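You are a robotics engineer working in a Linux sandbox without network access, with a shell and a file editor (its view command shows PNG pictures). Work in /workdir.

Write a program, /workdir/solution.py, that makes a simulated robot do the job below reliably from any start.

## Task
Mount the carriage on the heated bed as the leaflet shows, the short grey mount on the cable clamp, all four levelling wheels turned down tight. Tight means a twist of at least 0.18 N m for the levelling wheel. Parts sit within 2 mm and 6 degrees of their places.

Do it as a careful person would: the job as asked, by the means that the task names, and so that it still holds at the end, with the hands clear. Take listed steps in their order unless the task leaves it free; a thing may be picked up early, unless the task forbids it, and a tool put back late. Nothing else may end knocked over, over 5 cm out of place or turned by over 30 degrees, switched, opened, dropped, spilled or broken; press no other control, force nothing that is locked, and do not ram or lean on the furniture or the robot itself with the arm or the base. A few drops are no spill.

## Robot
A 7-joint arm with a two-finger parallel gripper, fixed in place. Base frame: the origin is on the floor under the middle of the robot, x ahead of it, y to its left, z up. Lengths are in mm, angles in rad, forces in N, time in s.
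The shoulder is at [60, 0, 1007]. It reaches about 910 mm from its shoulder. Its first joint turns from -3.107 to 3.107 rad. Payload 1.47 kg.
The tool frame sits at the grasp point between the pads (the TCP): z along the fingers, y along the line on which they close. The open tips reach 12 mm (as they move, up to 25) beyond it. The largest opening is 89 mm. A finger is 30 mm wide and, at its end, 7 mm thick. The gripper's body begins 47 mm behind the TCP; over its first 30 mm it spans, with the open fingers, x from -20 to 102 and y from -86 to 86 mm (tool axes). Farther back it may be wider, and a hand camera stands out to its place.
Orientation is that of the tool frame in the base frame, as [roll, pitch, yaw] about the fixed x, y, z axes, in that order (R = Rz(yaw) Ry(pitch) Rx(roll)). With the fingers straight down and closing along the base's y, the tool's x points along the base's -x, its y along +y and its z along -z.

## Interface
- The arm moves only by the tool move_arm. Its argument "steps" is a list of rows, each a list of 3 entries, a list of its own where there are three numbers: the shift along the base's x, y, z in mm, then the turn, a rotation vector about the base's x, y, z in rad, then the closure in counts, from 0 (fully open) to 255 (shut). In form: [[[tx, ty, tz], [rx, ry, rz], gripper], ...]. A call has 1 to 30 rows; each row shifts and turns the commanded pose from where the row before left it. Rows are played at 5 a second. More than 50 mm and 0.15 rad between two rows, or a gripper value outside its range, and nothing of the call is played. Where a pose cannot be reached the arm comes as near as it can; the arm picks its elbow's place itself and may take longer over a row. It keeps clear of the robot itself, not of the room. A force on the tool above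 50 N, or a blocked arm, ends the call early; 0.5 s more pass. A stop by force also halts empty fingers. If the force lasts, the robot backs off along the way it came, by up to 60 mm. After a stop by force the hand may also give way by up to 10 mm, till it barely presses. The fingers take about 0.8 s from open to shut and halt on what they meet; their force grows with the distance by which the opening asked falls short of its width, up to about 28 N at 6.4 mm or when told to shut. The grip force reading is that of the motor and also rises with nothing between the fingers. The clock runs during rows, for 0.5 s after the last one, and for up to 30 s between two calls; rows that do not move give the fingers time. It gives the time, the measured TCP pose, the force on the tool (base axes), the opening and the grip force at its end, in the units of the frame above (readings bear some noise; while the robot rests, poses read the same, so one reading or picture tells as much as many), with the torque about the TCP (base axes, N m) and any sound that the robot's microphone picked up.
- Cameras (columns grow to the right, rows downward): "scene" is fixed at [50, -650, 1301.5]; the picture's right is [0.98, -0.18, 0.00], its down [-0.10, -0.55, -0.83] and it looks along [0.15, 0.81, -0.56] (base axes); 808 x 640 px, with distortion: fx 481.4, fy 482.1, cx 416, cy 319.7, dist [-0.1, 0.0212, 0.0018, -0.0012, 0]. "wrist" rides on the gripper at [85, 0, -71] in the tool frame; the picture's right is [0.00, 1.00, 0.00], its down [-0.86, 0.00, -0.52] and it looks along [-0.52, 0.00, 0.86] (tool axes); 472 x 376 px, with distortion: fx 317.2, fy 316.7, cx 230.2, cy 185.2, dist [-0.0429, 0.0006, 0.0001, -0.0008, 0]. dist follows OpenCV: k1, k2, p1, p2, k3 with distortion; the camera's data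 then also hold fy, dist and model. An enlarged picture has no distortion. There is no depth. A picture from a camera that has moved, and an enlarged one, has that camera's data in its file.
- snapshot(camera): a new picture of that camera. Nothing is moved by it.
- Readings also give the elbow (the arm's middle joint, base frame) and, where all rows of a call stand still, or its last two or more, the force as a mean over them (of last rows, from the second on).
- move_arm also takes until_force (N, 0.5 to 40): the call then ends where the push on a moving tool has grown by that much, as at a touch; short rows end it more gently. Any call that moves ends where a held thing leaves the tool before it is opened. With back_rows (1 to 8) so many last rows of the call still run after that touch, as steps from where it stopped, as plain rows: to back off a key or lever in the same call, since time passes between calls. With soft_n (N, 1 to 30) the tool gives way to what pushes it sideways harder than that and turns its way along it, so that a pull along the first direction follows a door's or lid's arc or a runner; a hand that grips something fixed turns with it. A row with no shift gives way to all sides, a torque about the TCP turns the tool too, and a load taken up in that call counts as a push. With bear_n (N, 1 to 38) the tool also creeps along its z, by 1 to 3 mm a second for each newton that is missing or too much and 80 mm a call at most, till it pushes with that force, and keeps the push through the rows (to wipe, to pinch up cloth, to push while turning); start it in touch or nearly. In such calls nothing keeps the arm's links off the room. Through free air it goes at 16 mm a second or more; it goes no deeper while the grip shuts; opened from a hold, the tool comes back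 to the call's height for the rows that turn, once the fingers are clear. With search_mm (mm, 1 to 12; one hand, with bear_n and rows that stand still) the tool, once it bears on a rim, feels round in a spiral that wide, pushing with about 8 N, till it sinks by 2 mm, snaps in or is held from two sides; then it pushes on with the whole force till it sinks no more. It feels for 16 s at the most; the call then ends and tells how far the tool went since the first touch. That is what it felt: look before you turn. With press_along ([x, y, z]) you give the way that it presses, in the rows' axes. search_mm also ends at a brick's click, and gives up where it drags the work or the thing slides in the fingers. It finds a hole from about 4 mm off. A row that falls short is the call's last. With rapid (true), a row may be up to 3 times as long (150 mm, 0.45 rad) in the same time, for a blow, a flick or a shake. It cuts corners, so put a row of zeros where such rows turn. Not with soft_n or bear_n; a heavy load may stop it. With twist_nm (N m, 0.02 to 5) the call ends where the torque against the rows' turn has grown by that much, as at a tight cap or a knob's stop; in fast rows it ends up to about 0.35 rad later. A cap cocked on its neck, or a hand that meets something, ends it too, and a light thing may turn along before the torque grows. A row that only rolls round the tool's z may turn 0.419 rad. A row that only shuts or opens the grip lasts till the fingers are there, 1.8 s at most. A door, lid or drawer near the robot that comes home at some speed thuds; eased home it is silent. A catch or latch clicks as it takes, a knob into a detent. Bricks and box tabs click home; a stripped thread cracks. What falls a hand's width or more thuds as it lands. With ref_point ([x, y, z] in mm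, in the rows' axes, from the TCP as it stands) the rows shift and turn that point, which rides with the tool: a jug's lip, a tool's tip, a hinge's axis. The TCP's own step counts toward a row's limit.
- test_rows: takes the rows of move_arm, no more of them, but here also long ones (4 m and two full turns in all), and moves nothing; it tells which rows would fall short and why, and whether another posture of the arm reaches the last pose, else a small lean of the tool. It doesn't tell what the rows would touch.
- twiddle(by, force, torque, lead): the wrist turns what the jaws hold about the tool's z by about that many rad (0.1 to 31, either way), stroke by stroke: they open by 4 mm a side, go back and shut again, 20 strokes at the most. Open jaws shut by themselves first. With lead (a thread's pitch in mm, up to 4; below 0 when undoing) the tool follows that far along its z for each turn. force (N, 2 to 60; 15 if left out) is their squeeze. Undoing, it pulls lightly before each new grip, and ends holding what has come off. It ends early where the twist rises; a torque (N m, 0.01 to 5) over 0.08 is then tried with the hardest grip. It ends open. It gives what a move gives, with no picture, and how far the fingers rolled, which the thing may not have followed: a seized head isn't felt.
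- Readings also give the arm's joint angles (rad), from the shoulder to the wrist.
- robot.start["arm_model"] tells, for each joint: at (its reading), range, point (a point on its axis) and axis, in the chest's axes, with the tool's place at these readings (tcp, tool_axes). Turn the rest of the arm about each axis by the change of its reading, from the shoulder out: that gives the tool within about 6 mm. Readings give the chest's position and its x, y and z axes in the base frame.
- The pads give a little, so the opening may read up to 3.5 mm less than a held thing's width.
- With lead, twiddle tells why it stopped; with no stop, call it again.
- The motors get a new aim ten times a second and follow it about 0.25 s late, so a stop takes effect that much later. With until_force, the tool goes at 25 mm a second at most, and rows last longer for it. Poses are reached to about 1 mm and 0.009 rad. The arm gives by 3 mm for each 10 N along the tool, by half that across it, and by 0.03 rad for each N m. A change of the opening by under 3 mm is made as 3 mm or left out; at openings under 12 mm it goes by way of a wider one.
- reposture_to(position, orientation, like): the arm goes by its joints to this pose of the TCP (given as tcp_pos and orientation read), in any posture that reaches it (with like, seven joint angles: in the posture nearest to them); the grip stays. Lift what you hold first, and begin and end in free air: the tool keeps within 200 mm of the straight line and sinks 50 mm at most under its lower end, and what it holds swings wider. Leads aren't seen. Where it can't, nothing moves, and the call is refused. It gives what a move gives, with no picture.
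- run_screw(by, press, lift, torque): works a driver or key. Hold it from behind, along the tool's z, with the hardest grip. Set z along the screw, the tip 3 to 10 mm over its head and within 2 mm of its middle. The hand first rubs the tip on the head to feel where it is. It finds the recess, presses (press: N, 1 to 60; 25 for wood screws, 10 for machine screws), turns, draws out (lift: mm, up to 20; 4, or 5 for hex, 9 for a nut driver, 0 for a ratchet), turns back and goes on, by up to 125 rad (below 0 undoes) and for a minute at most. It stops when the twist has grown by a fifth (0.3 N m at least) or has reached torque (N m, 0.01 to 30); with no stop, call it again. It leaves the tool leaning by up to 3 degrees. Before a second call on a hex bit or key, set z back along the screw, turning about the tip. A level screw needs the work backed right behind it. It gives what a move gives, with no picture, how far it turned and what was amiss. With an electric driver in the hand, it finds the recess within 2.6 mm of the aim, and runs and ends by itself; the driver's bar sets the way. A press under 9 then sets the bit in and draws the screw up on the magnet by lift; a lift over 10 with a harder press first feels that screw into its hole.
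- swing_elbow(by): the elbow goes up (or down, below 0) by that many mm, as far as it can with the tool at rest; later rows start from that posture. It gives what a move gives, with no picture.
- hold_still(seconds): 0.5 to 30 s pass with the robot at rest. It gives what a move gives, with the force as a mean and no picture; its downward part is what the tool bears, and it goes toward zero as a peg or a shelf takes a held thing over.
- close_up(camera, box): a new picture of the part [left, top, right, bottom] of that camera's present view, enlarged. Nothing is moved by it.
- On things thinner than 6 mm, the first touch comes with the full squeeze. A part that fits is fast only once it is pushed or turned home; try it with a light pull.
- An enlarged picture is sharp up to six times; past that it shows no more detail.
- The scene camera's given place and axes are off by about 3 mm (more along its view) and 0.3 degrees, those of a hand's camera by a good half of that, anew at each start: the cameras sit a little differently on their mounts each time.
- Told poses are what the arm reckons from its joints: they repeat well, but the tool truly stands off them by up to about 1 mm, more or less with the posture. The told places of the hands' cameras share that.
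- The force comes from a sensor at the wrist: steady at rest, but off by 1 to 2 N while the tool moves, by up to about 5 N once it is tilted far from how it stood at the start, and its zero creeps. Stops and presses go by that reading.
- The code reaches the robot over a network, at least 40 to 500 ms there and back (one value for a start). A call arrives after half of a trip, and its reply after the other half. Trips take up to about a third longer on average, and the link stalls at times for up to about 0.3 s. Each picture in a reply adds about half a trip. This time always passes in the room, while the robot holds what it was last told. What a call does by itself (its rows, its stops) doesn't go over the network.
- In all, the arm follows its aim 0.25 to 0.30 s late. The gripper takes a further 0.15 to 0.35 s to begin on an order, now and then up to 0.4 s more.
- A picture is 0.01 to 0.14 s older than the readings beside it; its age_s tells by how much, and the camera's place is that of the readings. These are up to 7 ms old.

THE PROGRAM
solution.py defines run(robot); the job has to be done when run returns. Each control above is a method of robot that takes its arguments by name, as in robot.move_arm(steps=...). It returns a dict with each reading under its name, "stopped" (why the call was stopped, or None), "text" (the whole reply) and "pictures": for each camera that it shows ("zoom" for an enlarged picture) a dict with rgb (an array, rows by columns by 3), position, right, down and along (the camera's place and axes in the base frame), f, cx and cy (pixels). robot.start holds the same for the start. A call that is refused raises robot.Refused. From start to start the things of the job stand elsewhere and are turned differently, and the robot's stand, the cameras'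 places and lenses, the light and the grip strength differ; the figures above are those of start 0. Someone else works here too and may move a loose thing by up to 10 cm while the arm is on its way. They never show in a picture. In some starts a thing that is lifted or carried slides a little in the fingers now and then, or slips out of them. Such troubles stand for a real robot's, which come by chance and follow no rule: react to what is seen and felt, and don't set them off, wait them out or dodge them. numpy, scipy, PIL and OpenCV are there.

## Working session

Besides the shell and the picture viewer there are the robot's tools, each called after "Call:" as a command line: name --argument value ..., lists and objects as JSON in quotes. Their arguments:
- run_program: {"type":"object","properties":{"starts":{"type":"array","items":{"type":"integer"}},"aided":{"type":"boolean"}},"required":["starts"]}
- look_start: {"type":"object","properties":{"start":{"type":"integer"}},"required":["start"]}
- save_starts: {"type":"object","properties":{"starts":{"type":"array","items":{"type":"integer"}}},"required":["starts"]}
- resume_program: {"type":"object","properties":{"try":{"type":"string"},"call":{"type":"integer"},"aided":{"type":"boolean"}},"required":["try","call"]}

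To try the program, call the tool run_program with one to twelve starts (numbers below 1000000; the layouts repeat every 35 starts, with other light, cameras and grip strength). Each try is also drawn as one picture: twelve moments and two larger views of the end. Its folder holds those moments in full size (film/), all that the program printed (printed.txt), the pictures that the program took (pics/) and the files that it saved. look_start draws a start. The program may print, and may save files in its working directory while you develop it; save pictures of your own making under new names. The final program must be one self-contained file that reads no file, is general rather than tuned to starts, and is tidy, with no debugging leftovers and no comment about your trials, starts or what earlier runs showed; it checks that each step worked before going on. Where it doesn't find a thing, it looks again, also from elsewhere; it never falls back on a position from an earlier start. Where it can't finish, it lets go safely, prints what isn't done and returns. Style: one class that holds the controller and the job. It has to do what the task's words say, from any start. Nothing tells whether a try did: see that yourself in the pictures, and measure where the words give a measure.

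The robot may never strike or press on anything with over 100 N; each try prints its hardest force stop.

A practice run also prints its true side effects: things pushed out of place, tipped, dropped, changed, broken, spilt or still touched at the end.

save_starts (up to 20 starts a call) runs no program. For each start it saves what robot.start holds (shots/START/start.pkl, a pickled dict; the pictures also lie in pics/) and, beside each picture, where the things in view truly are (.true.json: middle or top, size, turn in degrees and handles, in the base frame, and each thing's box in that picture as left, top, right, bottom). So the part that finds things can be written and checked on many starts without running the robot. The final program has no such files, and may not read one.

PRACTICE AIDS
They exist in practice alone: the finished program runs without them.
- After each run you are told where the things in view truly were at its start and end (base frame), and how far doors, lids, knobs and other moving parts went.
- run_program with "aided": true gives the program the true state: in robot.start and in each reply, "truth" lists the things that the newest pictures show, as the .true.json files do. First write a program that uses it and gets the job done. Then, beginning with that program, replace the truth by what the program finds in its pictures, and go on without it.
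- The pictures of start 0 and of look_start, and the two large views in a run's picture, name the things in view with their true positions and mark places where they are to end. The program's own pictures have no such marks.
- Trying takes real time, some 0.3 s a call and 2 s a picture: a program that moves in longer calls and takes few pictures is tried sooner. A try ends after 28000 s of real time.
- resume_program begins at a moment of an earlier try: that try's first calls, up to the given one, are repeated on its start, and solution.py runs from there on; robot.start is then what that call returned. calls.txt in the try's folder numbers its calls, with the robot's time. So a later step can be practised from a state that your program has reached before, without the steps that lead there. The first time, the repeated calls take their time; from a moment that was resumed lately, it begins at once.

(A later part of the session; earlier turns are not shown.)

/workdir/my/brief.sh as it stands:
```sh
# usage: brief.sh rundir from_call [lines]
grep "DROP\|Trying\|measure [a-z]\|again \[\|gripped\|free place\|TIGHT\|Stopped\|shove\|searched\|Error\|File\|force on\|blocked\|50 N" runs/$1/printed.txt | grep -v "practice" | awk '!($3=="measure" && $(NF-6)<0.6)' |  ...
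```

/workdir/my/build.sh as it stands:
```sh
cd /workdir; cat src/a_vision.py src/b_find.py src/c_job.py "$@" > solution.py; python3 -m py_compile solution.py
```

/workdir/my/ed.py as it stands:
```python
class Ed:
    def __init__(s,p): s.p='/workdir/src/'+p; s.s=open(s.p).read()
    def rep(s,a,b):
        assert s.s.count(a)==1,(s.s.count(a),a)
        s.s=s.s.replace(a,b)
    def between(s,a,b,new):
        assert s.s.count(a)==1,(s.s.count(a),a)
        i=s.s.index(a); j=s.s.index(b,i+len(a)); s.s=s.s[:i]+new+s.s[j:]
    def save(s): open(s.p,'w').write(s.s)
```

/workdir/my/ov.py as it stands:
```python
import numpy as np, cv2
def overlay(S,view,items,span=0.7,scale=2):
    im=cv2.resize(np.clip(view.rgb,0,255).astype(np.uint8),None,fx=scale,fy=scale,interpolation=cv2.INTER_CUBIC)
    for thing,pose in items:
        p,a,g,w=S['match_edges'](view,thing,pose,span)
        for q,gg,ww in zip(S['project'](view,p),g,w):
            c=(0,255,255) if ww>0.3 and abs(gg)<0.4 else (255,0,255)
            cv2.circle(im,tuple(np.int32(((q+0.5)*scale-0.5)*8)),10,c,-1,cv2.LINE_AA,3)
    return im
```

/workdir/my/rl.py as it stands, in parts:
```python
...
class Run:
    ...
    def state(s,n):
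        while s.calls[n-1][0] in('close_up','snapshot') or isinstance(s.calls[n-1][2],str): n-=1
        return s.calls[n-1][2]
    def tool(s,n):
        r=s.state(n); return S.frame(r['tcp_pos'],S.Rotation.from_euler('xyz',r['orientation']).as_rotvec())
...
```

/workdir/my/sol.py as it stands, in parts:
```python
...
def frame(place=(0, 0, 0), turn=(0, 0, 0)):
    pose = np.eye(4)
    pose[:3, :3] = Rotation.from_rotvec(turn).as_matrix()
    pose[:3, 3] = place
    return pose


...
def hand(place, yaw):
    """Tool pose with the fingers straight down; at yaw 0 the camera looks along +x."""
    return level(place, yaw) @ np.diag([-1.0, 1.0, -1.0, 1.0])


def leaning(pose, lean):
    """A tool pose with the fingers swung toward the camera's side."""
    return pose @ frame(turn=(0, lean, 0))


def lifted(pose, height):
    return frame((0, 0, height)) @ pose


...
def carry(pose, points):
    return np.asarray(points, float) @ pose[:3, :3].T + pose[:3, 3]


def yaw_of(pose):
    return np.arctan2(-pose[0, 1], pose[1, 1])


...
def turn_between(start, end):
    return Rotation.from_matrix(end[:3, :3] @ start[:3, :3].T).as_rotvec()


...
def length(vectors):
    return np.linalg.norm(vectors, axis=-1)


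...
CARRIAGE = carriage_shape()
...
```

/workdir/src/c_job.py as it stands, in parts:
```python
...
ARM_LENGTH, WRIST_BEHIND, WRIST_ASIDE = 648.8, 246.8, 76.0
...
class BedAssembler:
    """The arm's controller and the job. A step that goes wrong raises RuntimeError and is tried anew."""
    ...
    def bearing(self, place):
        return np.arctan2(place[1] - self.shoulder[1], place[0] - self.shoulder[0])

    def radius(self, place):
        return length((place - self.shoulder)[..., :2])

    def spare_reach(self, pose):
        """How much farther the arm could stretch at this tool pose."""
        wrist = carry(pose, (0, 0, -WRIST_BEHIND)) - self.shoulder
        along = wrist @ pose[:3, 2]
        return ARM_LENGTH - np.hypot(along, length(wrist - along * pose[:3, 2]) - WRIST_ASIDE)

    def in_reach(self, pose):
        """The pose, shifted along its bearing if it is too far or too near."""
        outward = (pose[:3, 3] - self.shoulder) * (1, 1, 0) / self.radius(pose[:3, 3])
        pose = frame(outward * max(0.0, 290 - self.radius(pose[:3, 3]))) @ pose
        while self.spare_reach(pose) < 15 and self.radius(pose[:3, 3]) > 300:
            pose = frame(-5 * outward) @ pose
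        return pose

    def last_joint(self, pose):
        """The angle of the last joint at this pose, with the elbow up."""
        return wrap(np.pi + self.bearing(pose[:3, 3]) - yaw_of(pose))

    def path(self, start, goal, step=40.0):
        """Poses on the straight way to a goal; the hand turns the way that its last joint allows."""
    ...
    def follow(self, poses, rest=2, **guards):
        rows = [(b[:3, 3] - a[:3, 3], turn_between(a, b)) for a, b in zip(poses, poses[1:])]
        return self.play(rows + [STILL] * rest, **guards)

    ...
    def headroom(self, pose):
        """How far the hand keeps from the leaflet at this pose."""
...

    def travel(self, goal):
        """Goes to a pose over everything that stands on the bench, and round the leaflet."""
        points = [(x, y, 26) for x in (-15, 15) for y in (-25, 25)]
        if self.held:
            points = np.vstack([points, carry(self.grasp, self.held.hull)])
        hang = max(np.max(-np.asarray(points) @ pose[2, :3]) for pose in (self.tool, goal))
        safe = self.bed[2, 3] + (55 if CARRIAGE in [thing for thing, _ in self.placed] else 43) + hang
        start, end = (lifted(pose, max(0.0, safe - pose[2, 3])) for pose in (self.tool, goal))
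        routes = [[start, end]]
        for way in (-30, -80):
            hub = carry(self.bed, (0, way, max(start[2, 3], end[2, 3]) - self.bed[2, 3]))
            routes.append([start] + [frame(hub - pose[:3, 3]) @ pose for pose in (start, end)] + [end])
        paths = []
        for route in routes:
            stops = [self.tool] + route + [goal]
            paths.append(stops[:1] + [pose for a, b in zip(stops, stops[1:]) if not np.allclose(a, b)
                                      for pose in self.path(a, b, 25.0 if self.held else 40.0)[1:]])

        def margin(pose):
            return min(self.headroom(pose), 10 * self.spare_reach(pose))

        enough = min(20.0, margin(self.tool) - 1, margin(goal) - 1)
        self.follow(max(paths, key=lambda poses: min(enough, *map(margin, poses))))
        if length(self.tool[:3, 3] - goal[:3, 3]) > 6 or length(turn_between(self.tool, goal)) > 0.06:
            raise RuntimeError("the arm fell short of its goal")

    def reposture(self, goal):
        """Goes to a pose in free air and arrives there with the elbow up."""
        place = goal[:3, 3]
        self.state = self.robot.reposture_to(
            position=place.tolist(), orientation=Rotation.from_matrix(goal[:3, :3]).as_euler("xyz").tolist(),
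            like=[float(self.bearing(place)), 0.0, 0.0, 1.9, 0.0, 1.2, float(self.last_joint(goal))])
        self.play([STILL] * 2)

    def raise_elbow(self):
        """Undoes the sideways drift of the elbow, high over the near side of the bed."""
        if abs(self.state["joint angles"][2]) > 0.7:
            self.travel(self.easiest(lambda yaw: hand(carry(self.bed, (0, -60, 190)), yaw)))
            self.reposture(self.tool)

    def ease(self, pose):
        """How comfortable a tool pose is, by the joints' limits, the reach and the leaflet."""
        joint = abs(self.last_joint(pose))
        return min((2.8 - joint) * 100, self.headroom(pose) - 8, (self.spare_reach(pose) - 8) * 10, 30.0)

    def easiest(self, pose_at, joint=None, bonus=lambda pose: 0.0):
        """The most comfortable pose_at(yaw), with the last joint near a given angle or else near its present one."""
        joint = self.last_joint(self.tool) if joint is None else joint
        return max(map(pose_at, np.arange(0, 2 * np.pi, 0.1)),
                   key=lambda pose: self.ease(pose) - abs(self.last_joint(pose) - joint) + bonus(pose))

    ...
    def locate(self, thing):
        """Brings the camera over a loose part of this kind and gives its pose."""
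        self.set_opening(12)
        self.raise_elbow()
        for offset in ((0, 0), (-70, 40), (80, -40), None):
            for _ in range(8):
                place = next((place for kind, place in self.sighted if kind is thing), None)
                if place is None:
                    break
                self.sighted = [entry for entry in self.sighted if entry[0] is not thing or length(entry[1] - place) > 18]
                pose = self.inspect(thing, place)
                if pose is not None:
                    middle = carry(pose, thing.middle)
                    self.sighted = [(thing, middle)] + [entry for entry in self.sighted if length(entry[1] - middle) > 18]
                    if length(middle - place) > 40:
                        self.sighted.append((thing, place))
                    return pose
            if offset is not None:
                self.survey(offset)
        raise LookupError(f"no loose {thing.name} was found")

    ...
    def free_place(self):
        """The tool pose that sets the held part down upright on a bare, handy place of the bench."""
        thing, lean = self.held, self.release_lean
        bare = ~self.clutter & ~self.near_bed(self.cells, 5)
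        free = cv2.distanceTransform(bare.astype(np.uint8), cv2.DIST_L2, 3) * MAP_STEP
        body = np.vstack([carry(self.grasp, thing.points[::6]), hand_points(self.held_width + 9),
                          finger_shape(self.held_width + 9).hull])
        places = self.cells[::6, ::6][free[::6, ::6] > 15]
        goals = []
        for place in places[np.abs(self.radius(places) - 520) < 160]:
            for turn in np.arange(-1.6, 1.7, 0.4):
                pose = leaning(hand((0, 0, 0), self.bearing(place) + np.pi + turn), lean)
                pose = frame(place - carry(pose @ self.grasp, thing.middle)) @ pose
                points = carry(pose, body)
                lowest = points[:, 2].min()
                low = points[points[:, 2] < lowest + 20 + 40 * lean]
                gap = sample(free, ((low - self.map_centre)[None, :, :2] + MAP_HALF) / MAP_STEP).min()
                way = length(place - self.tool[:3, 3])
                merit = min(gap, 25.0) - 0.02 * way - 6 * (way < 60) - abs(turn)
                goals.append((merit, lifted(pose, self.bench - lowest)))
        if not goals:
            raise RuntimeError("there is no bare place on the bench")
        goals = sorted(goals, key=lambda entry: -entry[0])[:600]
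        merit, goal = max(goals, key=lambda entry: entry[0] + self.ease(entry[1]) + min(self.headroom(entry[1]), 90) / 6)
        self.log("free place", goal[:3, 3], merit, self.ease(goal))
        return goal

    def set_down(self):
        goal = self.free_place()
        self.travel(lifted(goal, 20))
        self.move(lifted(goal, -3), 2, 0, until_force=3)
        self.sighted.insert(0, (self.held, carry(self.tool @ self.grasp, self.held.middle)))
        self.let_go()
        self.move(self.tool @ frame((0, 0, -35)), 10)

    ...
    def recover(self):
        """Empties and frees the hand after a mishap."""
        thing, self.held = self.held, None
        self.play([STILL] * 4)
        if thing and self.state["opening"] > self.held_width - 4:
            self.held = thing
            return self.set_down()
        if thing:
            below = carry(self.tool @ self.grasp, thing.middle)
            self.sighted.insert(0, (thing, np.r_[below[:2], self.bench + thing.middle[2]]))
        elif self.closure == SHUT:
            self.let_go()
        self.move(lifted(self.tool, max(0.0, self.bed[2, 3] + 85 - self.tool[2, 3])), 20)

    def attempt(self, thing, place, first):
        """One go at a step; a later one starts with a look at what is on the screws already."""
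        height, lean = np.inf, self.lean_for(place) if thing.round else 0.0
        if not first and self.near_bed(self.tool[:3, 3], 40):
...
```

Call:
run_program --starts '[19,8,10,9]'

```text
start 19: the program ran to its end; ended at 434 s after 236 calls; force stops 0; side effects: bed mount3 is still touched; picture: runs/020_start19/film.png
truly, at the start (base frame, mm): cable clamp middle [418.0, 216.0, 746.0], turned 80.0 degrees; short bed mount middle [361.0, 464.0, 747.0], turned 171.0 degrees; tall bed mount middle [478.0, 233.0, 749.0], turned -26.0 degrees; tall bed mount middle [550.0, 456.0, 749.0], turned -32.0 degrees; tall bed mount middle [285.0, 373.0, 749.0], turned 169.0 degrees; bed carriage middle [733.0, 154.0, 751.0], turned -138.0 degrees; levelling wheel middle [464.0, 442.0, 746.0], turned 73.0 degrees; levelling wheel middle [407.0, 314.0, 746.0], turned 32.0 degrees; levelling wheel middle [611.0, 588.0, 746.0], turned -45.0 degrees; levelling wheel middle [359.0, 373.0, 746.0], turned 58.0 degrees; heated bed middle [587.0, 304.0, 766.0], turned -45.0 degrees
truly, at the end (base frame, mm): cable clamp middle [589.0, 376.0, 760.0], turned -44.0 degrees; short bed mount middle [576.0, 389.0, 764.0], turned 96.0 degrees; tall bed mount middle [478.0, 233.0, 749.0], turned -26.0 degrees; tall bed mount middle [550.0, 456.0, 749.0], turned -32.0 degrees; tall bed mount middle [392.0, 537.0, 808.0], turned -126.0 degrees; bed carriage middle [733.0, 154.0, 751.0], turned -138.0 degrees; levelling wheel middle [407.0, 314.0, 746.0], turned 32.0 degrees; levelling wheel middle [359.0, 373.0, 746.0], turned 58.0 degrees; memory stick middle [220.0, 694.0, 763.0], turned -45.0 degrees; stepper driver middle [182.0, 658.0, 757.0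], turned -45.0 degrees; relay middle [194.0, 720.0, 760.0], turned -45.0 degrees; stepper driver middle [158.0, 682.0, 757.0], turned -45.0 degrees; heated bed middle [587.0, 303.0, 766.0], turned -44.0 degrees; blue fuse middle [170.0, 743.0, 755.0], turned -45.0 degrees; fan bracket middle [244.0, 817.0, 747.0], turned -45.0 degrees; red fuse middle [146.0, 767.0, 755.0], turned -45.0 degrees
18 move_arm ['out of reach, approached as far as the arm can: row 6 (row 6: the arm is stretched; short by 6.0 mm and 0.087 rad)']
Trying again: the arm fell short of its goal
 405.7 #219 free place [403.54 531.84 768.6 ] 14.41 30.0
   # 220 move_arm ['out of reach, approached as far as the arm can: row 2 (row 2: the arm is stretched; short by 8.0 mm and 0.07 rad)']
Trying again: the arm fell short of its goal
 409.1 #221 free place [403.54 531.84 768.6 ] 14.4 30.0
   # 222 move_arm ['out of reach, approached as far as the arm can: row 1 (row 1: the arm is stretched; short by 8.0 mm and 0.07 rad)']
Trying again: the arm fell short of its goal
 412.3 #223 free place [403.54 531.84 768.6 ] 14.41 30.0
   # 224 move_arm ['out of reach, approached as far as the arm can: row 2 (row 2: the arm is stretched; short by 8.0 mm and 0.07 rad)']
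Trying again: the arm fell short of its goal
 416.4 #225 free place [403.54 531.84 768.6 ] 14.39 30.0
   # 226 move_arm ['out of reach, approached as far as the arm can: row 1 (row 1: the arm is stretched; short by 8.0 mm and 0.07 rad)']
Trying again: the arm fell short of its goal
 419.6 #227 free place [403.54 531.84 768.6 ] 14.39 30.0
   # 228 move_arm ['out of reach, approached as far as the arm can: row 1 (row 1: the arm is stretched; short by 8.0 mm and 0.07 rad)']
Trying again: the arm fell short of its goal
 422.9 #229 free place [403.54 531.84 768.6 ] 14.39 30.0
   # 230 move_arm ['out of reach, approached as far as the arm can: row 1 (row 1: the arm is stretched; short by 8.0 mm and 0.07 rad)']
Trying again: the arm fell short of its goal
 426.1 #231 free place [403.54 531.84 768.6 ] 14.39 30.0
   # 232 move_arm ['out of reach, approached as far as the arm can: row 1 (row 1: the arm is stretched; short by 8.0 mm and 0.07 rad)']
Trying again: the arm fell short of its goal
Stopped: the tall mount could not be mounted. Not mounted: tall mount, tall mount, tall mount, carriage, levelling wheel, levelling wheel, levelling wheel, levelling wheel.
 429.4 #233 free place [403.54 531.84 768.6 ] 14.39 30.0
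   # 234 move_arm ['out of reach, approached as far as the arm can: row 1 (row 1: the arm is stretched; short by 8.0 mm and 0.07 rad)']
While withdrawing: the arm fell short of its goal
 432.7 #235 free place [403.54 531.84 768.6 ] 14.39 30.0
   # 236 move_arm ['out of reach, approached as far as the arm can: row 1 (row 1: the arm is stretched; short by 8.0 mm and 0.07 rad)']
While withdrawing: the arm fell short of its goal

start 8: the program ran to its end; ended at 2104 s after 1078 calls; force stops 0; side effects: none; picture: runs/020_start8/film.png
truly, at the start (base frame, mm): cable clamp middle [537.0, 123.0, 746.0], turned -125.0 degrees; short bed mount middle [505.0, 698.0, 747.0], turned -172.0 degrees; tall bed mount middle [427.0, 552.0, 749.0], turned 167.0 degrees; tall bed mount middle [428.0, 220.0, 749.0], turned -155.0 degrees; tall bed mount middle [567.0, 530.0, 749.0], turned -92.0 degrees; bed carriage middle [662.0, 308.0, 751.0], turned 99.0 degrees; levelling wheel middle [316.0, 349.0, 746.0], turned -141.0 degrees; levelling wheel middle [510.0, 196.0, 746.0], turned 82.0 degrees; levelling wheel middle [320.0, 497.0, 746.0], turned -131.0 degrees; levelling wheel middle [342.0, 653.0, 746.0], turned 22.0 degrees; heated bed middle [481.0, 410.0, 766.0], turned -45.0 degrees
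truly, at the end (base frame, mm): cable clamp middle [487.0, 483.0, 760.0], turned -46.0 degrees; short bed mount middle [474.0, 496.0, 764.0], turned 67.0 degrees; tall bed mount middle [567.0, 397.0, 763.0], turned 97.0 degrees; tall bed mount middle [487.0, 324.0, 763.0], turned -74.0 degrees; tall bed mount middle [395.0, 423.0, 763.0], turned -112.0 degrees; bed carriage middle [481.0, 410.0, 783.0], turned 133.0 degrees; levelling wheel middle [474.0, 497.0, 781.0], turned -54.0 degrees; levelling wheel middle [567.0, 397.0, 781.0], turned -54.0 degrees; levelling wheel middle [395.0, 423.0, 781.0], turned -6.0 degrees; levelling wheel middle [487.0, 324.0, 781.0], turned -143.0 degrees; heated bed middle [481.0, 410.0, 766.0], turned -47.0 degrees; leaflet middle [763.0, 577.0, 873.0], turned -36.0 degrees
6] 23.72 30.0
1879.3 #973 measure levelling wheel [613.95 180.22 740.55] lean 0.0 q 0.91 flat 0.91 share 1.0 score 0.67
1885.5 #976 again [0.19 0.09 0.11] 0.82 headroom 245.39 lean 0.0 38.0 cost 0.0 room 20.0 20.0
1893.6 #981 gripped 37.6 short 0.01
1893.6 #982 in hand [ 0.37 -0.13 27.44] 0.89
1899.6 #983 DROP levelling wheel [571.93 376.05 811.26] bed frame [87.07 43.08 56.86]
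Trying again: practice drop
1906.7 #988 track [-0.49 -0.26 -0.  ] -47.12 0.99
1906.7 #989 height levelling wheel [-1.05  1.22  5.93] [-0.    0.    0.31] 0.21 0.0
1911.6 #993 measure levelling wheel [574.27 350.23 757.62] lean 1.57 q 0.83 flat 0.83 share 1.0 score 0.77
1924.7 #997 again [-3.48  1.39  0.26] 0.57 headroom 135.91 lean 1.0 38.0 cost 1.0 room -0.62 1.66
1931.0 #1000 gripped 37.6 short -0.85
1931.0 #1001 in hand [-12.53   0.33  18.92] 0.6
1931.0 #1001 free place [644.81 263.58 767.64] 22.58 30.0
1957.7 #1012 measure levelling wheel [650.98 269.87 740.55] lean 0.0 q 0.88 flat 0.88 share 1.0 score 0.63
1964.1 #1015 again [-0.52  0.03  0.11] 0.9 headroom 147.57 lean 0.0 38.0 cost 0.0 room 20.0 20.0
1969.4 #1018 gripped 37.6 short -0.2
1969.4 #1019 in hand [ 0.03 -0.08 27.03] 0.88
1975.2 #1021 grasp 37.6 moved 0.08 0.86
1975.2 #1022 track [-0.31 -0.21 -0.  ] -47.06 0.99
1975.2 #1022 screw [ 0.34 -0.    0.  ] 0.83
1978.3 #1023 settled [ 0.13 -0.26 10.87]
1980.4 #1024 lowered [-0.03  0.01  4.87] [0.2, 0.0, 0.1] True
1990.9 #1027 thread 2.44 depth 3.73 [2.0, 1.9, 3.1] [0.05, 0.06, 0.04]
1997.6 #1030 wheel [ 0.19 -0.04  4.51] 0.0 0.87 [ 0.37  0.81  0.41  1.4  -0.35  1.   -2.27]
2010.5 #1035 wheel [ 0.23 -0.02  3.9 ] 0.0 0.85 [ 0.37  0.81  0.41  1.39 -0.35  1.02 -2.28]
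2023.1 #1040 wheel [-0.12  0.04  3.37] 0.0 0.85 [ 0.39  0.8   0.39  1.4  -0.33  1.   -2.29]
2035.2 #1045 wheel [-0.2  -0.04  2.56] 0.0 0.86 [ 0.37  0.81  0.41  1.39 -0.35  1.02 -2.28]
2048.2 #1050 wheel [0.13 0.12 2.08] 0.0 0.84 [ 0.39  0.81  0.39  1.4  -0.33  1.   -2.29]
2062.6 #1055 wheel [ 0.01 -0.03  1.73] 0.0 0.85 [ 0.38  0.81  0.39  1.4  -0.33  1.   -2.29]
2076.1 #1061 wheel [-0.16  0.07  0.8 ] 0.0 0.85 [ 0.38  0.81  0.4   1.4  -0.34  1.   -2.28]
   # 1063 move_arm ['stopped in row 12: the torque grew by the amount asked; the commanded pose is now the measured one']
2094.0 #1071 TIGHT [0.08 0.2  0.2  0.26 0.25 0.16 0.1  0.26]
2097.3 #1074 track [ 0.54 -0.54 -0.  ] -47.18 0.97
2097.3 #1075 height levelling wheel [ 0.8  -0.29  1.62] [ 0.  -0.   0.2] 0.82 1.0
The carriage is mounted and all four wheels are tight.

start 10: the program ran to its end; ended at 1940 s after 930 calls; force stops 0; side effects: none; picture: runs/020_start10/film.png
truly, at the start (base frame, mm): cable clamp middle [475.0, 108.0, 746.0], turned -87.0 degrees; short bed mount middle [646.0, 388.0, 747.0], turned 102.0 degrees; tall bed mount middle [710.0, 339.0, 749.0], turned 17.0 degrees; tall bed mount middle [375.0, 266.0, 749.0], turned -84.0 degrees; tall bed mount middle [454.0, 460.0, 749.0], turned 62.0 degrees; bed carriage middle [630.0, 42.0, 751.0], turned 38.0 degrees; levelling wheel middle [310.0, 340.0, 746.0], turned 127.0 degrees; levelling wheel middle [250.0, 386.0, 746.0], turned 16.0 degrees; levelling wheel middle [549.0, 460.0, 746.0], turned -71.0 degrees; levelling wheel middle [356.0, 206.0, 746.0], turned -13.0 degrees; heated bed middle [552.0, 269.0, 766.0], turned -45.0 degrees
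truly, at the end (base frame, mm): cable clamp middle [557.0, 341.0, 760.0], turned -47.0 degrees; short bed mount middle [545.0, 355.0, 764.0], turned 123.0 degrees; tall bed mount middle [466.0, 282.0, 763.0], turned -105.0 degrees; tall bed mount middle [637.0, 255.0, 763.0], turned 25.0 degrees; bed carriage middle [552.0, 268.0, 783.0], turned 132.0 degrees; levelling wheel middle [466.0, 282.0, 781.0], turned 100.0 degrees; levelling wheel middle [637.0, 256.0, 781.0], turned 177.0 degrees; levelling wheel middle [545.0, 355.0, 781.0], turned -79.0 degrees; levelling wheel middle [558.0, 182.0, 781.0], turned 135.0 degrees; heated bed middle [552.0, 269.0, 766.0], turned -47.0 degrees; leaflet middle [717.0, 549.0, 873.0], turned -47.0 degrees
#812 again [ 1.46  0.36 -0.13] 0.84 headroom 70.82 lean 1.0 38.0 cost 7.0 room 7.75 7.75
1663.9 #815 gripped 37.7 short 0.86
1663.9 #816 in hand [ 6.67 -0.05 16.09] 0.86
1663.9 #816 free place [464.76 428.03 767.53] 20.51 30.0
1691.5 #827 measure levelling wheel [503.44 411.23 752.94] lean 3.14 q 0.84 flat 0.84 share 1.0 score 0.75
1703.3 #830 again [-0.57 -0.18 -0.14] 0.82 headroom 101.53 lean 1.0 38.0 cost 1.0 room 9.2 10.63
1708.8 #833 gripped 37.1 short 0.32
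1708.8 #834 in hand [ 5.9  -0.09 16.73] 0.84
1708.8 #834 free place [417.46 454.02 767.56] 23.03 30.0
1737.3 #845 measure levelling wheel [425.83 464.38 757.53] lean 1.57 q 0.77 flat 0.77 share 1.0 score 0.75
1744.4 #848 again [-0.71 -2.76  0.09] 0.59 headroom 52.65 lean 1.0 38.0 cost 7.0 room 20.0 20.0
1752.7 #852 gripped 37.1 short 0.11
1752.7 #853 in hand [-11.63   0.19  17.69] 0.63
1752.7 #853 free place [389.68 428.45 767.56] 23.4 30.0
1771.9 #861 measure levelling wheel [394.78 434.26 740.44] lean 0.0 q 0.91 flat 0.91 share 1.0 score 0.66
1779.1 #864 again [-0.07 -0.23  0.11] 0.85 headroom 144.15 lean 0.0 38.0 cost 0.0 room 20.0 20.0
1784.6 #867 gripped 37.1 short 0.21
1784.6 #868 in hand [ 0.21 -0.13 27.59] 0.87
1790.1 #870 grasp 37.1 moved 0.06 0.87
1790.1 #871 track [ 0.27 -0.29  0.  ] -46.75 0.99
1790.1 #871 screw [ 0.37 -0.03  0.  ] 0.9
1797.6 #875 settled [-0.13  0.51 10.41]
1799.4 #876 lowered [0.1  0.35 4.91] [-0.9, -1.0, -6.0] True
1810.7 #879 thread 2.48 depth 3.98 [-4.0, -1.2, 3.1] [0.23, -0.01, 0.03]
1817.0 #882 wheel [0.1  0.72 4.5 ] 0.0 0.86 [-0.03  0.82  0.61  1.46 -0.51  1.02 -2.14]
1834.0 #888 wheel [-0.31 -0.44  4.12] 0.0 0.84 [-0.01  0.82  0.59  1.45 -0.5   1.02 -2.15]
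1847.1 #893 wheel [-0.02  0.19  3.41] 0.0 0.84 [-0.02  0.82  0.6   1.45 -0.5   1.03 -2.14]
1863.0 #898 wheel [-0.15 -0.06  2.79] 0.0 0.85 [-0.03  0.83  0.62  1.45 -0.52  1.03 -2.13]
1879.3 #903 wheel [-0.17 -0.26  2.29] 0.0 0.84 [-0.02  0.82  0.6   1.46 -0.51  1.01 -2.14]
1893.9 #908 wheel [-0.02  0.08  1.66] 0.0 0.86 [-0.03  0.83  0.62  1.46 -0.52  1.03 -2.13]
1911.3 #914 wheel [-0.3  -0.12  0.82] 0.0 0.85 [-0.02  0.82  0.6   1.46 -0.5   1.02 -2.14]
   # 916 move_arm ['stopped in row 13: the torque grew by the amount asked; the commanded pose is now the measured one']
1928.7 #923 TIGHT [0.04 0.16 0.08 0.18 0.12 0.32 0.35]
1932.3 #926 track [ 0.28 -0.37  0.  ] -47.09 0.95
1932.3 #927 height levelling wheel [ 0.5  -0.53  1.53] [ 0.   -0.    0.15] 0.83 1.0
The carriage is mounted and all four wheels are tight.

start 9: the program ran to its end; ended at 1544 s after 781 calls; force stops 0; side effects: none; picture: runs/020_start9/film.png
truly, at the start (base frame, mm): cable clamp middle [325.0, 303.0, 746.0], turned -93.0 degrees; short bed mount middle [678.0, 339.0, 747.0], turned 90.0 degrees; tall bed mount middle [452.0, 552.0, 749.0], turned 110.0 degrees; tall bed mount middle [363.0, 227.0, 749.0], turned -3.0 degrees; tall bed mount middle [493.0, 588.0, 749.0], turned 76.0 degrees; bed carriage middle [611.0, 107.0, 751.0], turned -41.0 degrees; levelling wheel middle [453.0, 174.0, 746.0], turned -44.0 degrees; levelling wheel middle [301.0, 444.0, 746.0], turned 53.0 degrees; levelling wheel middle [229.0, 336.0, 746.0], turned 112.0 degrees; levelling wheel middle [406.0, 496.0, 746.0], turned 19.0 degrees; stepper driver middle [111.0, 658.0, 757.0], turned -45.0 degrees; stepper driver middle [87.0, 682.0, 757.0], turned -45.0 degrees; memory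 stick middle [149.0, 694.0, 763.0], turned -45.0 degrees; relay middle [123.0, 720.0, 760.0], turned -45.0 degrees
truly, at the end (base frame, mm): cable clamp middle [522.0, 377.0, 760.0], turned -47.0 degrees; short bed mount middle [509.0, 391.0, 764.0], turned -151.0 degrees; tall bed mount middle [602.0, 290.0, 763.0], turned 93.0 degrees; tall bed mount middle [430.0, 317.0, 763.0], turned -99.0 degrees; bed carriage middle [516.0, 304.0, 783.0], turned -47.0 degrees; levelling wheel middle [523.0, 217.0, 781.0], turned 172.0 degrees; levelling wheel middle [430.0, 317.0, 781.0], turned -102.0 degrees; levelling wheel middle [602.0, 291.0, 781.0], turned 147.0 degrees; levelling wheel middle [510.0, 391.0, 781.0], turned 26.0 degrees; heated bed middle [516.0, 304.0, 766.0], turned -47.0 degrees; leaflet middle [782.0, 530.0, 873.0], turned -46.0 degrees
heel [0.   0.74 1.31] [-0.   -0.    0.04] 0.85 1.0
1309.6 #670 measure levelling wheel [228.68 335.23 739.5 ] lean 0.0 q 0.86 flat 0.86 share 1.0 score 0.64
1316.7 #673 again [-0.13  0.36  0.16] 0.85 headroom 364.82 lean 0.0 38.0 cost 0.0 room 20.0 20.0
1324.0 #677 gripped 37.7 short -0.09
1324.0 #678 in hand [ 0.18  0.16 27.15] 0.87
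1327.9 #679 DROP levelling wheel [368.77 318.72 808.55] bed frame [-110.44  -97.58   55.16]
Trying again: practice drop
1336.0 #684 track [ 0.13 -0.03 -0.  ] -47.42 1.0
1336.0 #685 height levelling wheel [-0.83 -0.93  5.39] [ 0.  -0.   0.2] 0.27 0.01
1342.5 #689 measure levelling wheel [325.38 325.46 739.51] lean 0.0 q 0.89 flat 0.89 share 1.0 score 0.63
1350.0 #692 again [ 0.27 -0.14  0.18] 0.88 headroom 319.05 lean 0.0 38.0 cost 0.0 room 18.2 18.2
1355.9 #695 gripped 38.0 short 0.18
1355.9 #696 in hand [ 0.14  0.27 26.93] 0.9
1360.9 #698 grasp 38.0 moved 0.03 0.88
1360.9 #699 track [-0.46  0.04 -0.  ] -47.36 0.99
1360.9 #699 screw [ 0.11  0.14 -0.  ] 0.92
1372.7 #706 settled [ 0.29  0.61 11.59]
1374.9 #707 lowered [0.22 0.56 5.  ] [0.6, 0.3, -0.4] True
1386.2 #710 thread 2.47 depth 4.5 [-1.3, 0.5, 3.4] [-0.07, 0.02, 0.0]
1392.7 #713 wheel [0.18 0.65 4.72] 0.0 0.85 [ 0.4   0.66  0.11  1.58 -0.09  0.9  -2.37]
1406.4 #718 wheel [0.04 0.15 4.28] 0.0 0.85 [ 0.42  0.66  0.1   1.59 -0.08  0.89 -2.38]
1423.2 #724 wheel [-0.07  0.01  3.37] 0.0 0.87 [ 0.4   0.67  0.11  1.58 -0.08  0.9  -2.38]
1437.1 #729 wheel [-0.09  0.64  2.8 ] 0.0 0.84 [ 0.42  0.66  0.09  1.58 -0.08  0.9  -2.38]
1453.7 #735 wheel [0.1  0.02 2.36] 0.0 0.87 [ 0.41  0.67  0.11  1.58 -0.09  0.9  -2.38]
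1468.8 #741 wheel [-0.03  1.09  1.54] 0.0 0.85 [ 0.42  0.67  0.1   1.58 -0.08  0.89 -2.38]
1488.3 #749 wheel [0.3  0.67 0.9 ] 0.0 0.87 [ 0.41  0.67  0.11  1.58 -0.09  0.89 -2.37]
   # 751 move_arm ['stopped in row 11: the torque grew by the amount asked; the commanded pose is now the measured one']
1513.8 #763 not yet tight [0.12 0.07 0.19 0.11 0.07 0.16 0.14 0.21 0.2  0.17 0.07 0.28]
1519.9 #766 wheel [-0.22 -2.57  0.48] 0.0 0.86 [ 0.38  0.68  0.15  1.56 -0.12  0.91 -2.43]
   # 771 move_arm ['stopped in row 2: the torque grew by the amount asked; the commanded pose is now the measured one']
1532.7 #774 TIGHT [0.12 0.07 0.19 0.11 0.07 0.16 0.14 0.21 0.2  0.17 0.07 0.28 0.04 0.08 0.35]
1536.2 #777 track [ 0.4  -0.54  0.  ] -47.37 0.97
1536.2 #778 height levelling wheel [-0.85 -0.15  1.54] [ 0.   -0.   -0.07] 0.83 1.0
The carriage is mounted and all four wheels are tight.
```

```bash
cd /workdir/my; sh brief.sh 020_start19 175 16; cat > t16.py <<'E'
from rl import *
name,a,b=sys.argv[1],int(sys.argv[2]),int(sys.argv[3])
r=Run(name); job=S.BedAssembler(type('R',(),dict(start=r.start,Refused=Exception)))
for n in range(a,b):
    c=r.calls[n-1]
    if c[0] in('close_up','snapshot'): continue
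    t=r.tool(n); print(n,c[0][:4],len(c[1].get('steps',[])),t[:3,3].round(),'z',t[:3,2],'spare %.0f'%job.spare_reach(t),'lj %.2f'%job.last_joint(t),np.array(r.state(n)['joint angles']),(c[2]['stopped'] or '')[:30])
print({k:np.array(v).round(2).tolist() for k,v in r.start['arm_model'].items() if k in('range',)})
E
python3 t16.py 020_start19 195 223; python3 t16.py 017_start9 100 112
```

```text
195 move 6 [327. 345. 770.] z [ 0.   -0.01 -1.  ] spare 288 lj 0.26 [ 0.59  0.27  0.31  2.37 -0.17  0.53  0.39] 
196 move 3 [327. 345. 770.] z [ 0.   -0.01 -1.  ] spare 288 lj 0.26 [ 0.59  0.27  0.31  2.37 -0.17  0.53  0.39] 
198 move 7 [371. 336. 826.] z [ 0.01 -0.   -1.  ] spare 261 lj 0.23 [ 0.53  0.18  0.3   2.27 -0.1   0.7   0.3 ] 
199 move 3 [371. 337. 852.] z [ 0.01 -0.   -1.  ] spare 256 lj 0.23 [ 0.52  0.13  0.31  2.25 -0.07  0.77  0.28] 
200 move 3 [372. 336. 852.] z [ 0.01 -0.   -1.  ] spare 256 lj 0.23 [ 0.52  0.13  0.31  2.25 -0.07  0.77  0.28] 
201 move 15 [372. 336. 851.] z [ 0.78  0.52 -0.34] spare 421 lj 0.23 [ 0.55  0.04  0.41  2.75 -2.69  0.9   2.95] 
202 move 5 [372. 336. 852.] z [ 0.78  0.52 -0.34] spare 421 lj 0.23 [ 0.55  0.04  0.41  2.75 -2.69  0.9   2.95] 
203 move 16 [372. 336. 852.] z [ 0.01 -0.   -1.  ] spare 257 lj 0.23 [ 0.51  0.13  0.32  2.26 -0.07  0.76  0.29] 
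204 move 4 [372. 336. 852.] z [ 0.01 -0.   -1.  ] spare 257 lj 0.23 [ 0.51  0.13  0.32  2.26 -0.07  0.76  0.29] 
205 move 3 [372. 336. 852.] z [ 0.01 -0.   -1.  ] spare 257 lj 0.23 [ 0.51  0.13  0.32  2.26 -0.07  0.76  0.29] 
206 move 3 [372. 336. 852.] z [ 0.01 -0.   -1.  ] spare 257 lj 0.23 [ 0.51  0.13  0.32  2.26 -0.07  0.76  0.29] 
207 move 3 [376. 338. 871.] z [-0. -0. -1.] spare 245 lj 0.26 [ 0.5   0.11  0.32  2.21 -0.04  0.83  0.29] 
210 move 3 [376. 338. 871.] z [-0.01 -0.   -1.  ] spare 245 lj 0.26 [ 0.5   0.11  0.32  2.21 -0.04  0.83  0.29] 
211 move 17 [368. 275. 802.] z [-0.05  0.13 -0.99] spare 320 lj 1.90 [0.48 0.09 0.21 2.49 0.24 0.53 1.66] 
213 move 1 [366. 276. 789.] z [-0.06  0.13 -0.99] spare 322 lj 1.91 [0.48 0.13 0.21 2.49 0.24 0.49 1.65] 
214 move 6 [366. 280. 769.] z [-0.05  0.13 -0.99] spare 321 lj 1.91 [0.49 0.2  0.21 2.49 0.24 0.42 1.66] 
215 move 3 [366. 279. 769.] z [-0.06  0.14 -0.99] spare 322 lj 1.91 [0.48 0.2  0.22 2.49 0.26 0.43 1.64] 
217 move 30 [396. 484. 825.] z [-0.02  0.72 -0.7 ] spare 255 lj -0.63 [ 0.48  0.7   0.15  1.82 -1.81 -0.58  0.97] 
218 move 10 [400. 524. 825.] z [-0.45  0.7  -0.56] spare 151 lj -1.15 [ 0.64  1.41 -0.01  0.55 -2.1  -1.31  1.27] 
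219 move 4 [400. 524. 825.] z [-0.45  0.7  -0.56] spare 150 lj -1.15 [ 0.64  1.41 -0.01  0.55 -2.1  -1.31  1.27] 
220 move 6 [400. 524. 826.] z [-0.45  0.7  -0.56] spare 150 lj -1.15 [ 0.64  1.42 -0.01  0.53 -2.11 -1.32  1.28] 
221 move 4 [400. 524. 826.] z [-0.45  0.7  -0.56] spare 150 lj -1.15 [ 0.64  1.42 -0.01  0.53 -2.1  -1.32  1.28] 
222 move 5 [400. 524. 826.] z [-0.45  0.7  -0.56] spare 149 lj -1.16 [ 0.64  1.45 -0.04  0.47 -2.08 -1.34  1.3 ] 
{'range': [[-3.05, 3.05], [-2.02, 2.06], [-3.05, 3.05], [-0.05, 3.16], [-3.05, 3.05], [-1.66, 3.11], [-3.05, 3.05]]}
100 move 12 [279. 372. 764.] z [ 0.68  0.49 -0.54] spare 410 lj 0.41 [ 0.95  0.85  0.45  2.62  0.72 -1.42 -0.1 ] stopped in row 12: the force o
101 move 3 [279. 372. 764.] z [ 0.68  0.49 -0.54] spare 410 lj 0.41 [ 0.95  0.85  0.45  2.62  0.72 -1.42 -0.1 ] 
102 move 6 [255. 356. 783.] z [ 0.68  0.49 -0.54] spare 441 lj 0.44 [ 0.96  0.79  0.52  2.72  0.8  -1.46 -0.07] 
103 move 3 [255. 356. 783.] z [ 0.68  0.49 -0.54] spare 441 lj 0.44 [ 0.96  0.79  0.52  2.72  0.8  -1.46 -0.07] 
104 move 12 [307. 392. 857.] z [-0.  0. -1.] spare 250 lj 0.45 [ 0.4   0.8   0.99  1.59  2.42 -1.15 -2.13] 
107 move 3 [307. 392. 857.] z [-0.  0. -1.] spare 250 lj 0.45 [ 0.4   0.8   0.99  1.59  2.42 -1.15 -2.13] 
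108 move 14 [296. 369. 803.] z [-0.  0. -1.] spare 285 lj 1.92 [ 0.58  0.67  0.62  1.74  2.67 -0.89 -0.83] 
110 move 1 [297. 368. 784.] z [ 0.   -0.01 -1.  ] spare 286 lj 1.90 [ 0.6   0.7   0.6   1.75  2.63 -0.86 -0.81] 
111 move 4 [297. 367. 768.] z [ 0.   -0.01 -1.  ] spare 287 lj 1.90 [ 0.61  0.73  0.59  1.75  2.61 -0.83 -0.79] 
{'range': [[-3.05, 3.05], [-2.02, 2.06], [-3.05, 3.05], [-0.05, 3.16], [-3.05, 3.05], [-1.66, 3.11], [-3.05, 3.05]]}grep: runs/020_start19/printed.txt: No such file or directory
```

```bash
cd /workdir/my && cat > e4.py <<'E'
from ed import Ed
e=Ed('c_job.py')
e.between("    def spare_reach(","    def in_reach(",'''    def wrist_at(self, pose):
        """The way from the shoulder to the wrist at this tool pose."""
        behind = carry(pose, (0, 0, -WRIST_BEHIND)) - self.shoulder
        aside = behind - pose[:3, 2] * (behind @ pose[:3, 2])
        return behind - WRIST_ASIDE * aside / length(aside)

    def spare_reach(self, pose):
        """How much farther the arm could stretch at this tool pose."""
        return ARM_LENGTH - length(self.wrist_at(pose))

    def wrist_bend(self, pose):
        """The angle between the forearm and the fingers; near 0 the wrist may flip over."""
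        wrist = self.wrist_at(pose)
        slope = np.arctan2(-wrist[2], length(wrist[:2])) + 0.85 * np.arccos(min(1.0, length(wrist) / ARM_LENGTH))
        return np.arccos(pose[:3, 2] @ np.r_[np.cos(slope) * wrist[:2] / length(wrist[:2]), -np.sin(slope)])

''')
e.between("    def travel(","    def reposture(",'''    def route(self, goal):
        """Poses that lead to a goal over everything that stands on the bench, and round the leaflet."""
        points = [(x, y, 26) for x in (-15, 15) for y in (-25, 25)]
        if self.held:
            points = np.vstack([points, carry(self.grasp, self.held.hull)])
        ends = [self.tool, goal, upright(self.tool), upright(goal)]
        hang = max(np.max(-np.asarray(points) @ pose[2, :3]) for pose in ends)
        safe = self.bed[2, 3] + (55 if CARRIAGE in [thing for thing, _ in self.placed] else 43) + hang
        start, end = (lifted(pose, max(0.0, safe - pose[2, 3])) for pose in (self.tool, goal))
        routes = [[], [upright(start), upright(end)]]
        for way in (-30, -80):
            hub = carry(self.bed, (0, way, max(start[2, 3], end[2, 3]) - self.bed[2, 3]))
            first, last = (frame(hub - pose[:3, 3]) @ pose for pose in (start, end))
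            routes += [[first, last], [upright(first), upright(last)], [upright(start), upright(last)],
                       [upright(first), upright(end)]]

        def margin(pose):
            return min(self.headroom(pose), 10 * self.spare_reach(pose), 15 + 15 * self.wrist_bend(pose))

        enough, paths = min(20.0, margin(self.tool) - 1, margin(goal) - 1), []
        for between in routes:
            stops = [self.tool, start, *between, end, goal]
            poses = stops[:1] + [pose for a, b in zip(stops, stops[1:]) if not np.allclose(a, b, atol=1e-3)
                                 for pose in self.path(a, b, 25.0 if self.held else 40.0)[1:]]
            paths.append((min(map(margin, poses)), poses))
            if paths[-1][0] >= enough:
                break
        return max(paths, key=lambda entry: entry[0])[1]

    def travel(self, goal):
        self.follow(self.route(goal))
        if length(self.tool[:3, 3] - goal[:3, 3]) > 6 or length(turn_between(self.tool, goal)) > 0.06:
            raise RuntimeError("the arm fell short of its goal")

''')
e.between("    def raise_elbow(","    def ease(",'''    def parking(self):
        """A tool pose high between the robot and the bed."""
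        way = (self.bed[:3, 3] - self.shoulder)[:2]
        place = np.r_[self.shoulder[:2] + 400 * way / length(way), self.bed[2, 3] + 200]
        return self.easiest(lambda yaw: hand(place, yaw))

    def restore_posture(self):
        """Undoes a sideways drift of the elbow or a flip of the wrist."""
        _, _, swivel, _, roll, bend, _ = self.state["joint angles"]
        if abs(swivel) > 0.7 or abs(roll) > 1.8 or bend < 0:
            goal = self.parking()
            self.follow(self.route(goal))
            if self.tool[2, 3] > goal[2, 3] - 60:
                self.reposture(goal)

''')
e.rep("self.raise_elbow()","self.restore_posture()")
e.rep("self.travel(self.easiest(lambda yaw: hand(carry(self.bed, (0, -60, 190)), yaw)))\n                return","self.travel(self.parking())\n                return")
e.between("        for place in places[np.abs(","                pose = frame(place - carry(",'''        for place in places[np.abs(self.radius(places) - 520) < 160]:
            for turn in np.arange(-2.4, 2.5, 0.4):
                poses = [leaning(hand(place + (0, 0, 60), self.bearing(place) + np.pi + turn), share * lean)
                         for share in (0.4, 0.7, 1.0)]
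                pose, bend = poses[-1], min(0.5, *map(self.wrist_bend, poses))
                pose[:3, 3] = 0
''')
e.rep("6 * (way < 60) - abs(turn)","6 * (way < 60) - abs(turn) + 30 * bend")
e.rep("""        goal = self.free_place()
        self.travel(lifted(goal, 20))
""","""        goal = self.free_place()
        self.clutter |= length((self.cells - goal[:3, 3])[..., :2]) < 25
        self.travel(lifted(goal, 20))
""")
e.rep("""            self.held = thing
            return self.set_down()
        if thing:
""","""            self.held = thing
        elif thing:
""")
e.rep("""self.bed[2, 3] + 85 - self.tool[2, 3])), 20)
""","""self.bed[2, 3] + 85 - self.tool[2, 3])), 20)
        self.restore_posture()
        if self.held:
            self.set_down()
""")
e.save()
e=Ed('a_vision.py')
e.rep("""def lifted(""","""def upright(pose):
    return hand(pose[:3, 3], yaw_of(pose))


def lifted(""")
e.save()
E
python3 e4.py; cd .. && sh my/build.sh && cp solution.py my/sol.py && cd my && cat > t17.py <<'E'
from rl import *
E=[]
for name in ('020_start8','020_start9','020_start10','020_start19','019_start19'):
    r=Run(name); job=S.BedAssembler(type('R',(),dict(start=r.start,Refused=Exception))); flips=[]
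    for n,c in enumerate(r.calls,1):
        if c[0]!='move_arm' or isinstance(c[2],str): continue
        j=c[2]['joint angles']; t=r.tool(n)
        if j[5]>0 and abs(j[4])<1.5: E.append((job.wrist_bend(t)-j[5],j[5],abs(j[2])))
        else: flips.append(n)
    print(name,len(flips),flips[:40])
E=np.array(E); 
for lo,hi in((0,.3),(.3,.6),(.6,1),(1,3)):
    m=(E[:,1]>lo)&(E[:,1]<=hi); print(lo,hi,m.sum(),np.percentile(E[m,0],[5,50,95]) if m.any() else '')
E
python3 t17.py
```

```text
020_start8 37 [52, 53, 199, 200, 391, 392, 433, 434, 446, 448, 449, 450, 452, 453, 454, 455, 456, 932, 933, 934, 935, 936, 947, 948, 949, 950, 951, 966, 967, 968, 969, 970, 1002, 1003, 1004, 1005, 1006]
020_start9 52 [180, 181, 182, 183, 184, 185, 188, 189, 191, 192, 193, 195, 198, 199, 200, 201, 202, 205, 206, 207, 208, 209, 212, 215, 216, 218, 219, 220, 221, 222, 224, 225, 226, 227, 228, 229, 232, 233, 235, 236]
020_start10 41 [218, 219, 237, 238, 239, 240, 241, 297, 298, 299, 300, 301, 302, 482, 483, 484, 485, 486, 487, 689, 691, 692, 693, 694, 695, 696, 698, 699, 700, 701, 702, 835, 836, 837, 838, 839, 854, 855, 856, 857]
020_start19 24 [52, 53, 201, 202, 217, 218, 219, 220, 221, 222, 223, 224, 225, 226, 227, 228, 229, 230, 231, 232, 233, 234, 235, 236]
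019_start19 0 []
0 0.3 25 [0.34 0.69 0.76]
0.3 0.6 105 [0.2  0.24 0.25]
0.6 1 1265 [0.19 0.25 0.26]
1 3 619 [0.13 0.24 0.26]
```

```bash
cd /workdir/my && python3 - <<'E'
from ed import Ed
e=Ed('c_job.py')
e.rep("""        slope = np.arctan2(-wrist[2], length(wrist[:2])) + 0.85 * np.arccos(min(1.0, length(wrist) / ARM_LENGTH))
""","""        elbow = 0.24 + 0.85 * np.arccos(min(1.0, length(wrist) / ARM_LENGTH))
        slope = np.arctan2(-wrist[2], length(wrist[:2])) + elbow
""")
e.save()
E
cd .. && sh my/build.sh && cp solution.py my/sol.py && cd my && python3 t17.py | tail -4; cat > t18.py <<'E'
from rl import *
import time
for name,n,lean in (('020_start19',216,1.0),('020_start9',178,1.0),('020_start10',816,1.0)):
    r=Run(name); job=S.BedAssembler(type('R',(),dict(start=r.start,Refused=Exception)))
    for k,v in r.job.items(): setattr(job,k,v)
    t=np.arange(-S.MAP_HALF,S.MAP_HALF,S.MAP_STEP); job.cells=job.map_centre+np.stack([*np.meshgrid(t,t),np.zeros((len(t),)*2)],-1)
    job.state=r.state(n); job.held=S.TALL_MOUNT; job.held_width=15; job.release_lean=lean; job.grasp=S.frame((-7,0,18),(0,1.57,0)); job.log=print
    t=time.process_time(); g=job.free_place(); print('t',time.process_time()-t,'z',g[:3,2],'lj',job.last_joint(g),'bend',job.wrist_bend(g),'r',job.radius(g[:3,3]))
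    t=time.process_time(); p=job.route(S.lifted(g,20)); print(len(p),min(map(job.wrist_bend,p)),min(map(job.headroom,p)),time.process_time()-t)
E
python3 t18.py
```

```text
0 0.3 25 [0.27 0.71 0.81]
0.3 0.6 105 [-0.04  0.    0.01]
0.6 1 1265 [-0.05  0.01  0.02]
1 3 619 [-0.1  -0.    0.02]
free place [404.6  530.85 768.35] 27.362190776949774 30.0
t 1.472346463 z [-0.51  0.67 -0.54] lj -1.2239072480311073 bend 1.1024878868009977 r 632.9183438598803
41 0.4377243549870482 108.47317943129944 0.014792783999999948
free place [365.18 506.98 767.52] 37.79181229702575 30.0
t 1.6668031450000003 z [-0.23  0.81 -0.54] lj -0.8196774741061734 bend 0.8729173452264604 r 591.8276360410462Traceback (most recent call last):
  File "/workdir/my/t18.py", line 9, in <module>
    t=time.process_time(); p=job.route(S.lifted(g,20)); print(len(p),min(map(job.wrist_bend,p)),min(map(job.headroom,p)),time.process_time()-t)
                             ~~~~~~~~~^^^^^^^^^^^^^^^^
  File "/workdir/my/sol.py", line 906, in route
    safe = self.bed[2, 3] + (55 if CARRIAGE in [thing for thing, _ in self.placed] else 43) + hang
                                   ^^^^^^^^^^^^^^^^^^^^^^^^^^^^^^^^^^^^^^^^^^^^^^^
ValueError: The truth value of an array with more than one element is ambiguous. Use a.any() or a.all()
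```

```bash
cd /workdir/my && python3 - <<'E'
from ed import Ed
e=Ed('c_job.py')
e.rep("(55 if CARRIAGE in [thing for thing, _ in self.placed] else 43)","(55 if any(thing is CARRIAGE for thing, _ in self.placed) else 43)")
e.save()
E
cd .. && sh my/build.sh && cp solution.py my/sol.py && (cd my; python3 t18.py) && sh my/build.sh src/dev.py src/drop.py
```

```text
free place [404.6  530.85 768.35] 27.362190776949774 30.0
t 1.414482263 z [-0.51  0.67 -0.54] lj -1.2239072480311073 bend 1.1024878868009977 r 632.9183438598803
41 0.4377243549870482 108.47317943129944 0.015318310000000057
free place [365.18 506.98 767.52] 37.79181229702575 30.0
t 2.4348240509999997 z [-0.23  0.81 -0.54] lj -0.8196774741061734 bend 0.8729173452264604 r 591.8276360410462
16 0.5368717585607689 93.6626259093271 0.006734723000000109
free place [471.15 425.23 768.43] 35.50616548511208 30.0
t 2.524307736000001 z [ 0.77 -0.35 -0.54] lj 1.2255758257190408 bend 1.0868811784862311 r 591.6346251911623
22 0.42191904091208493 70.03746906573434 0.005644095000000071
```

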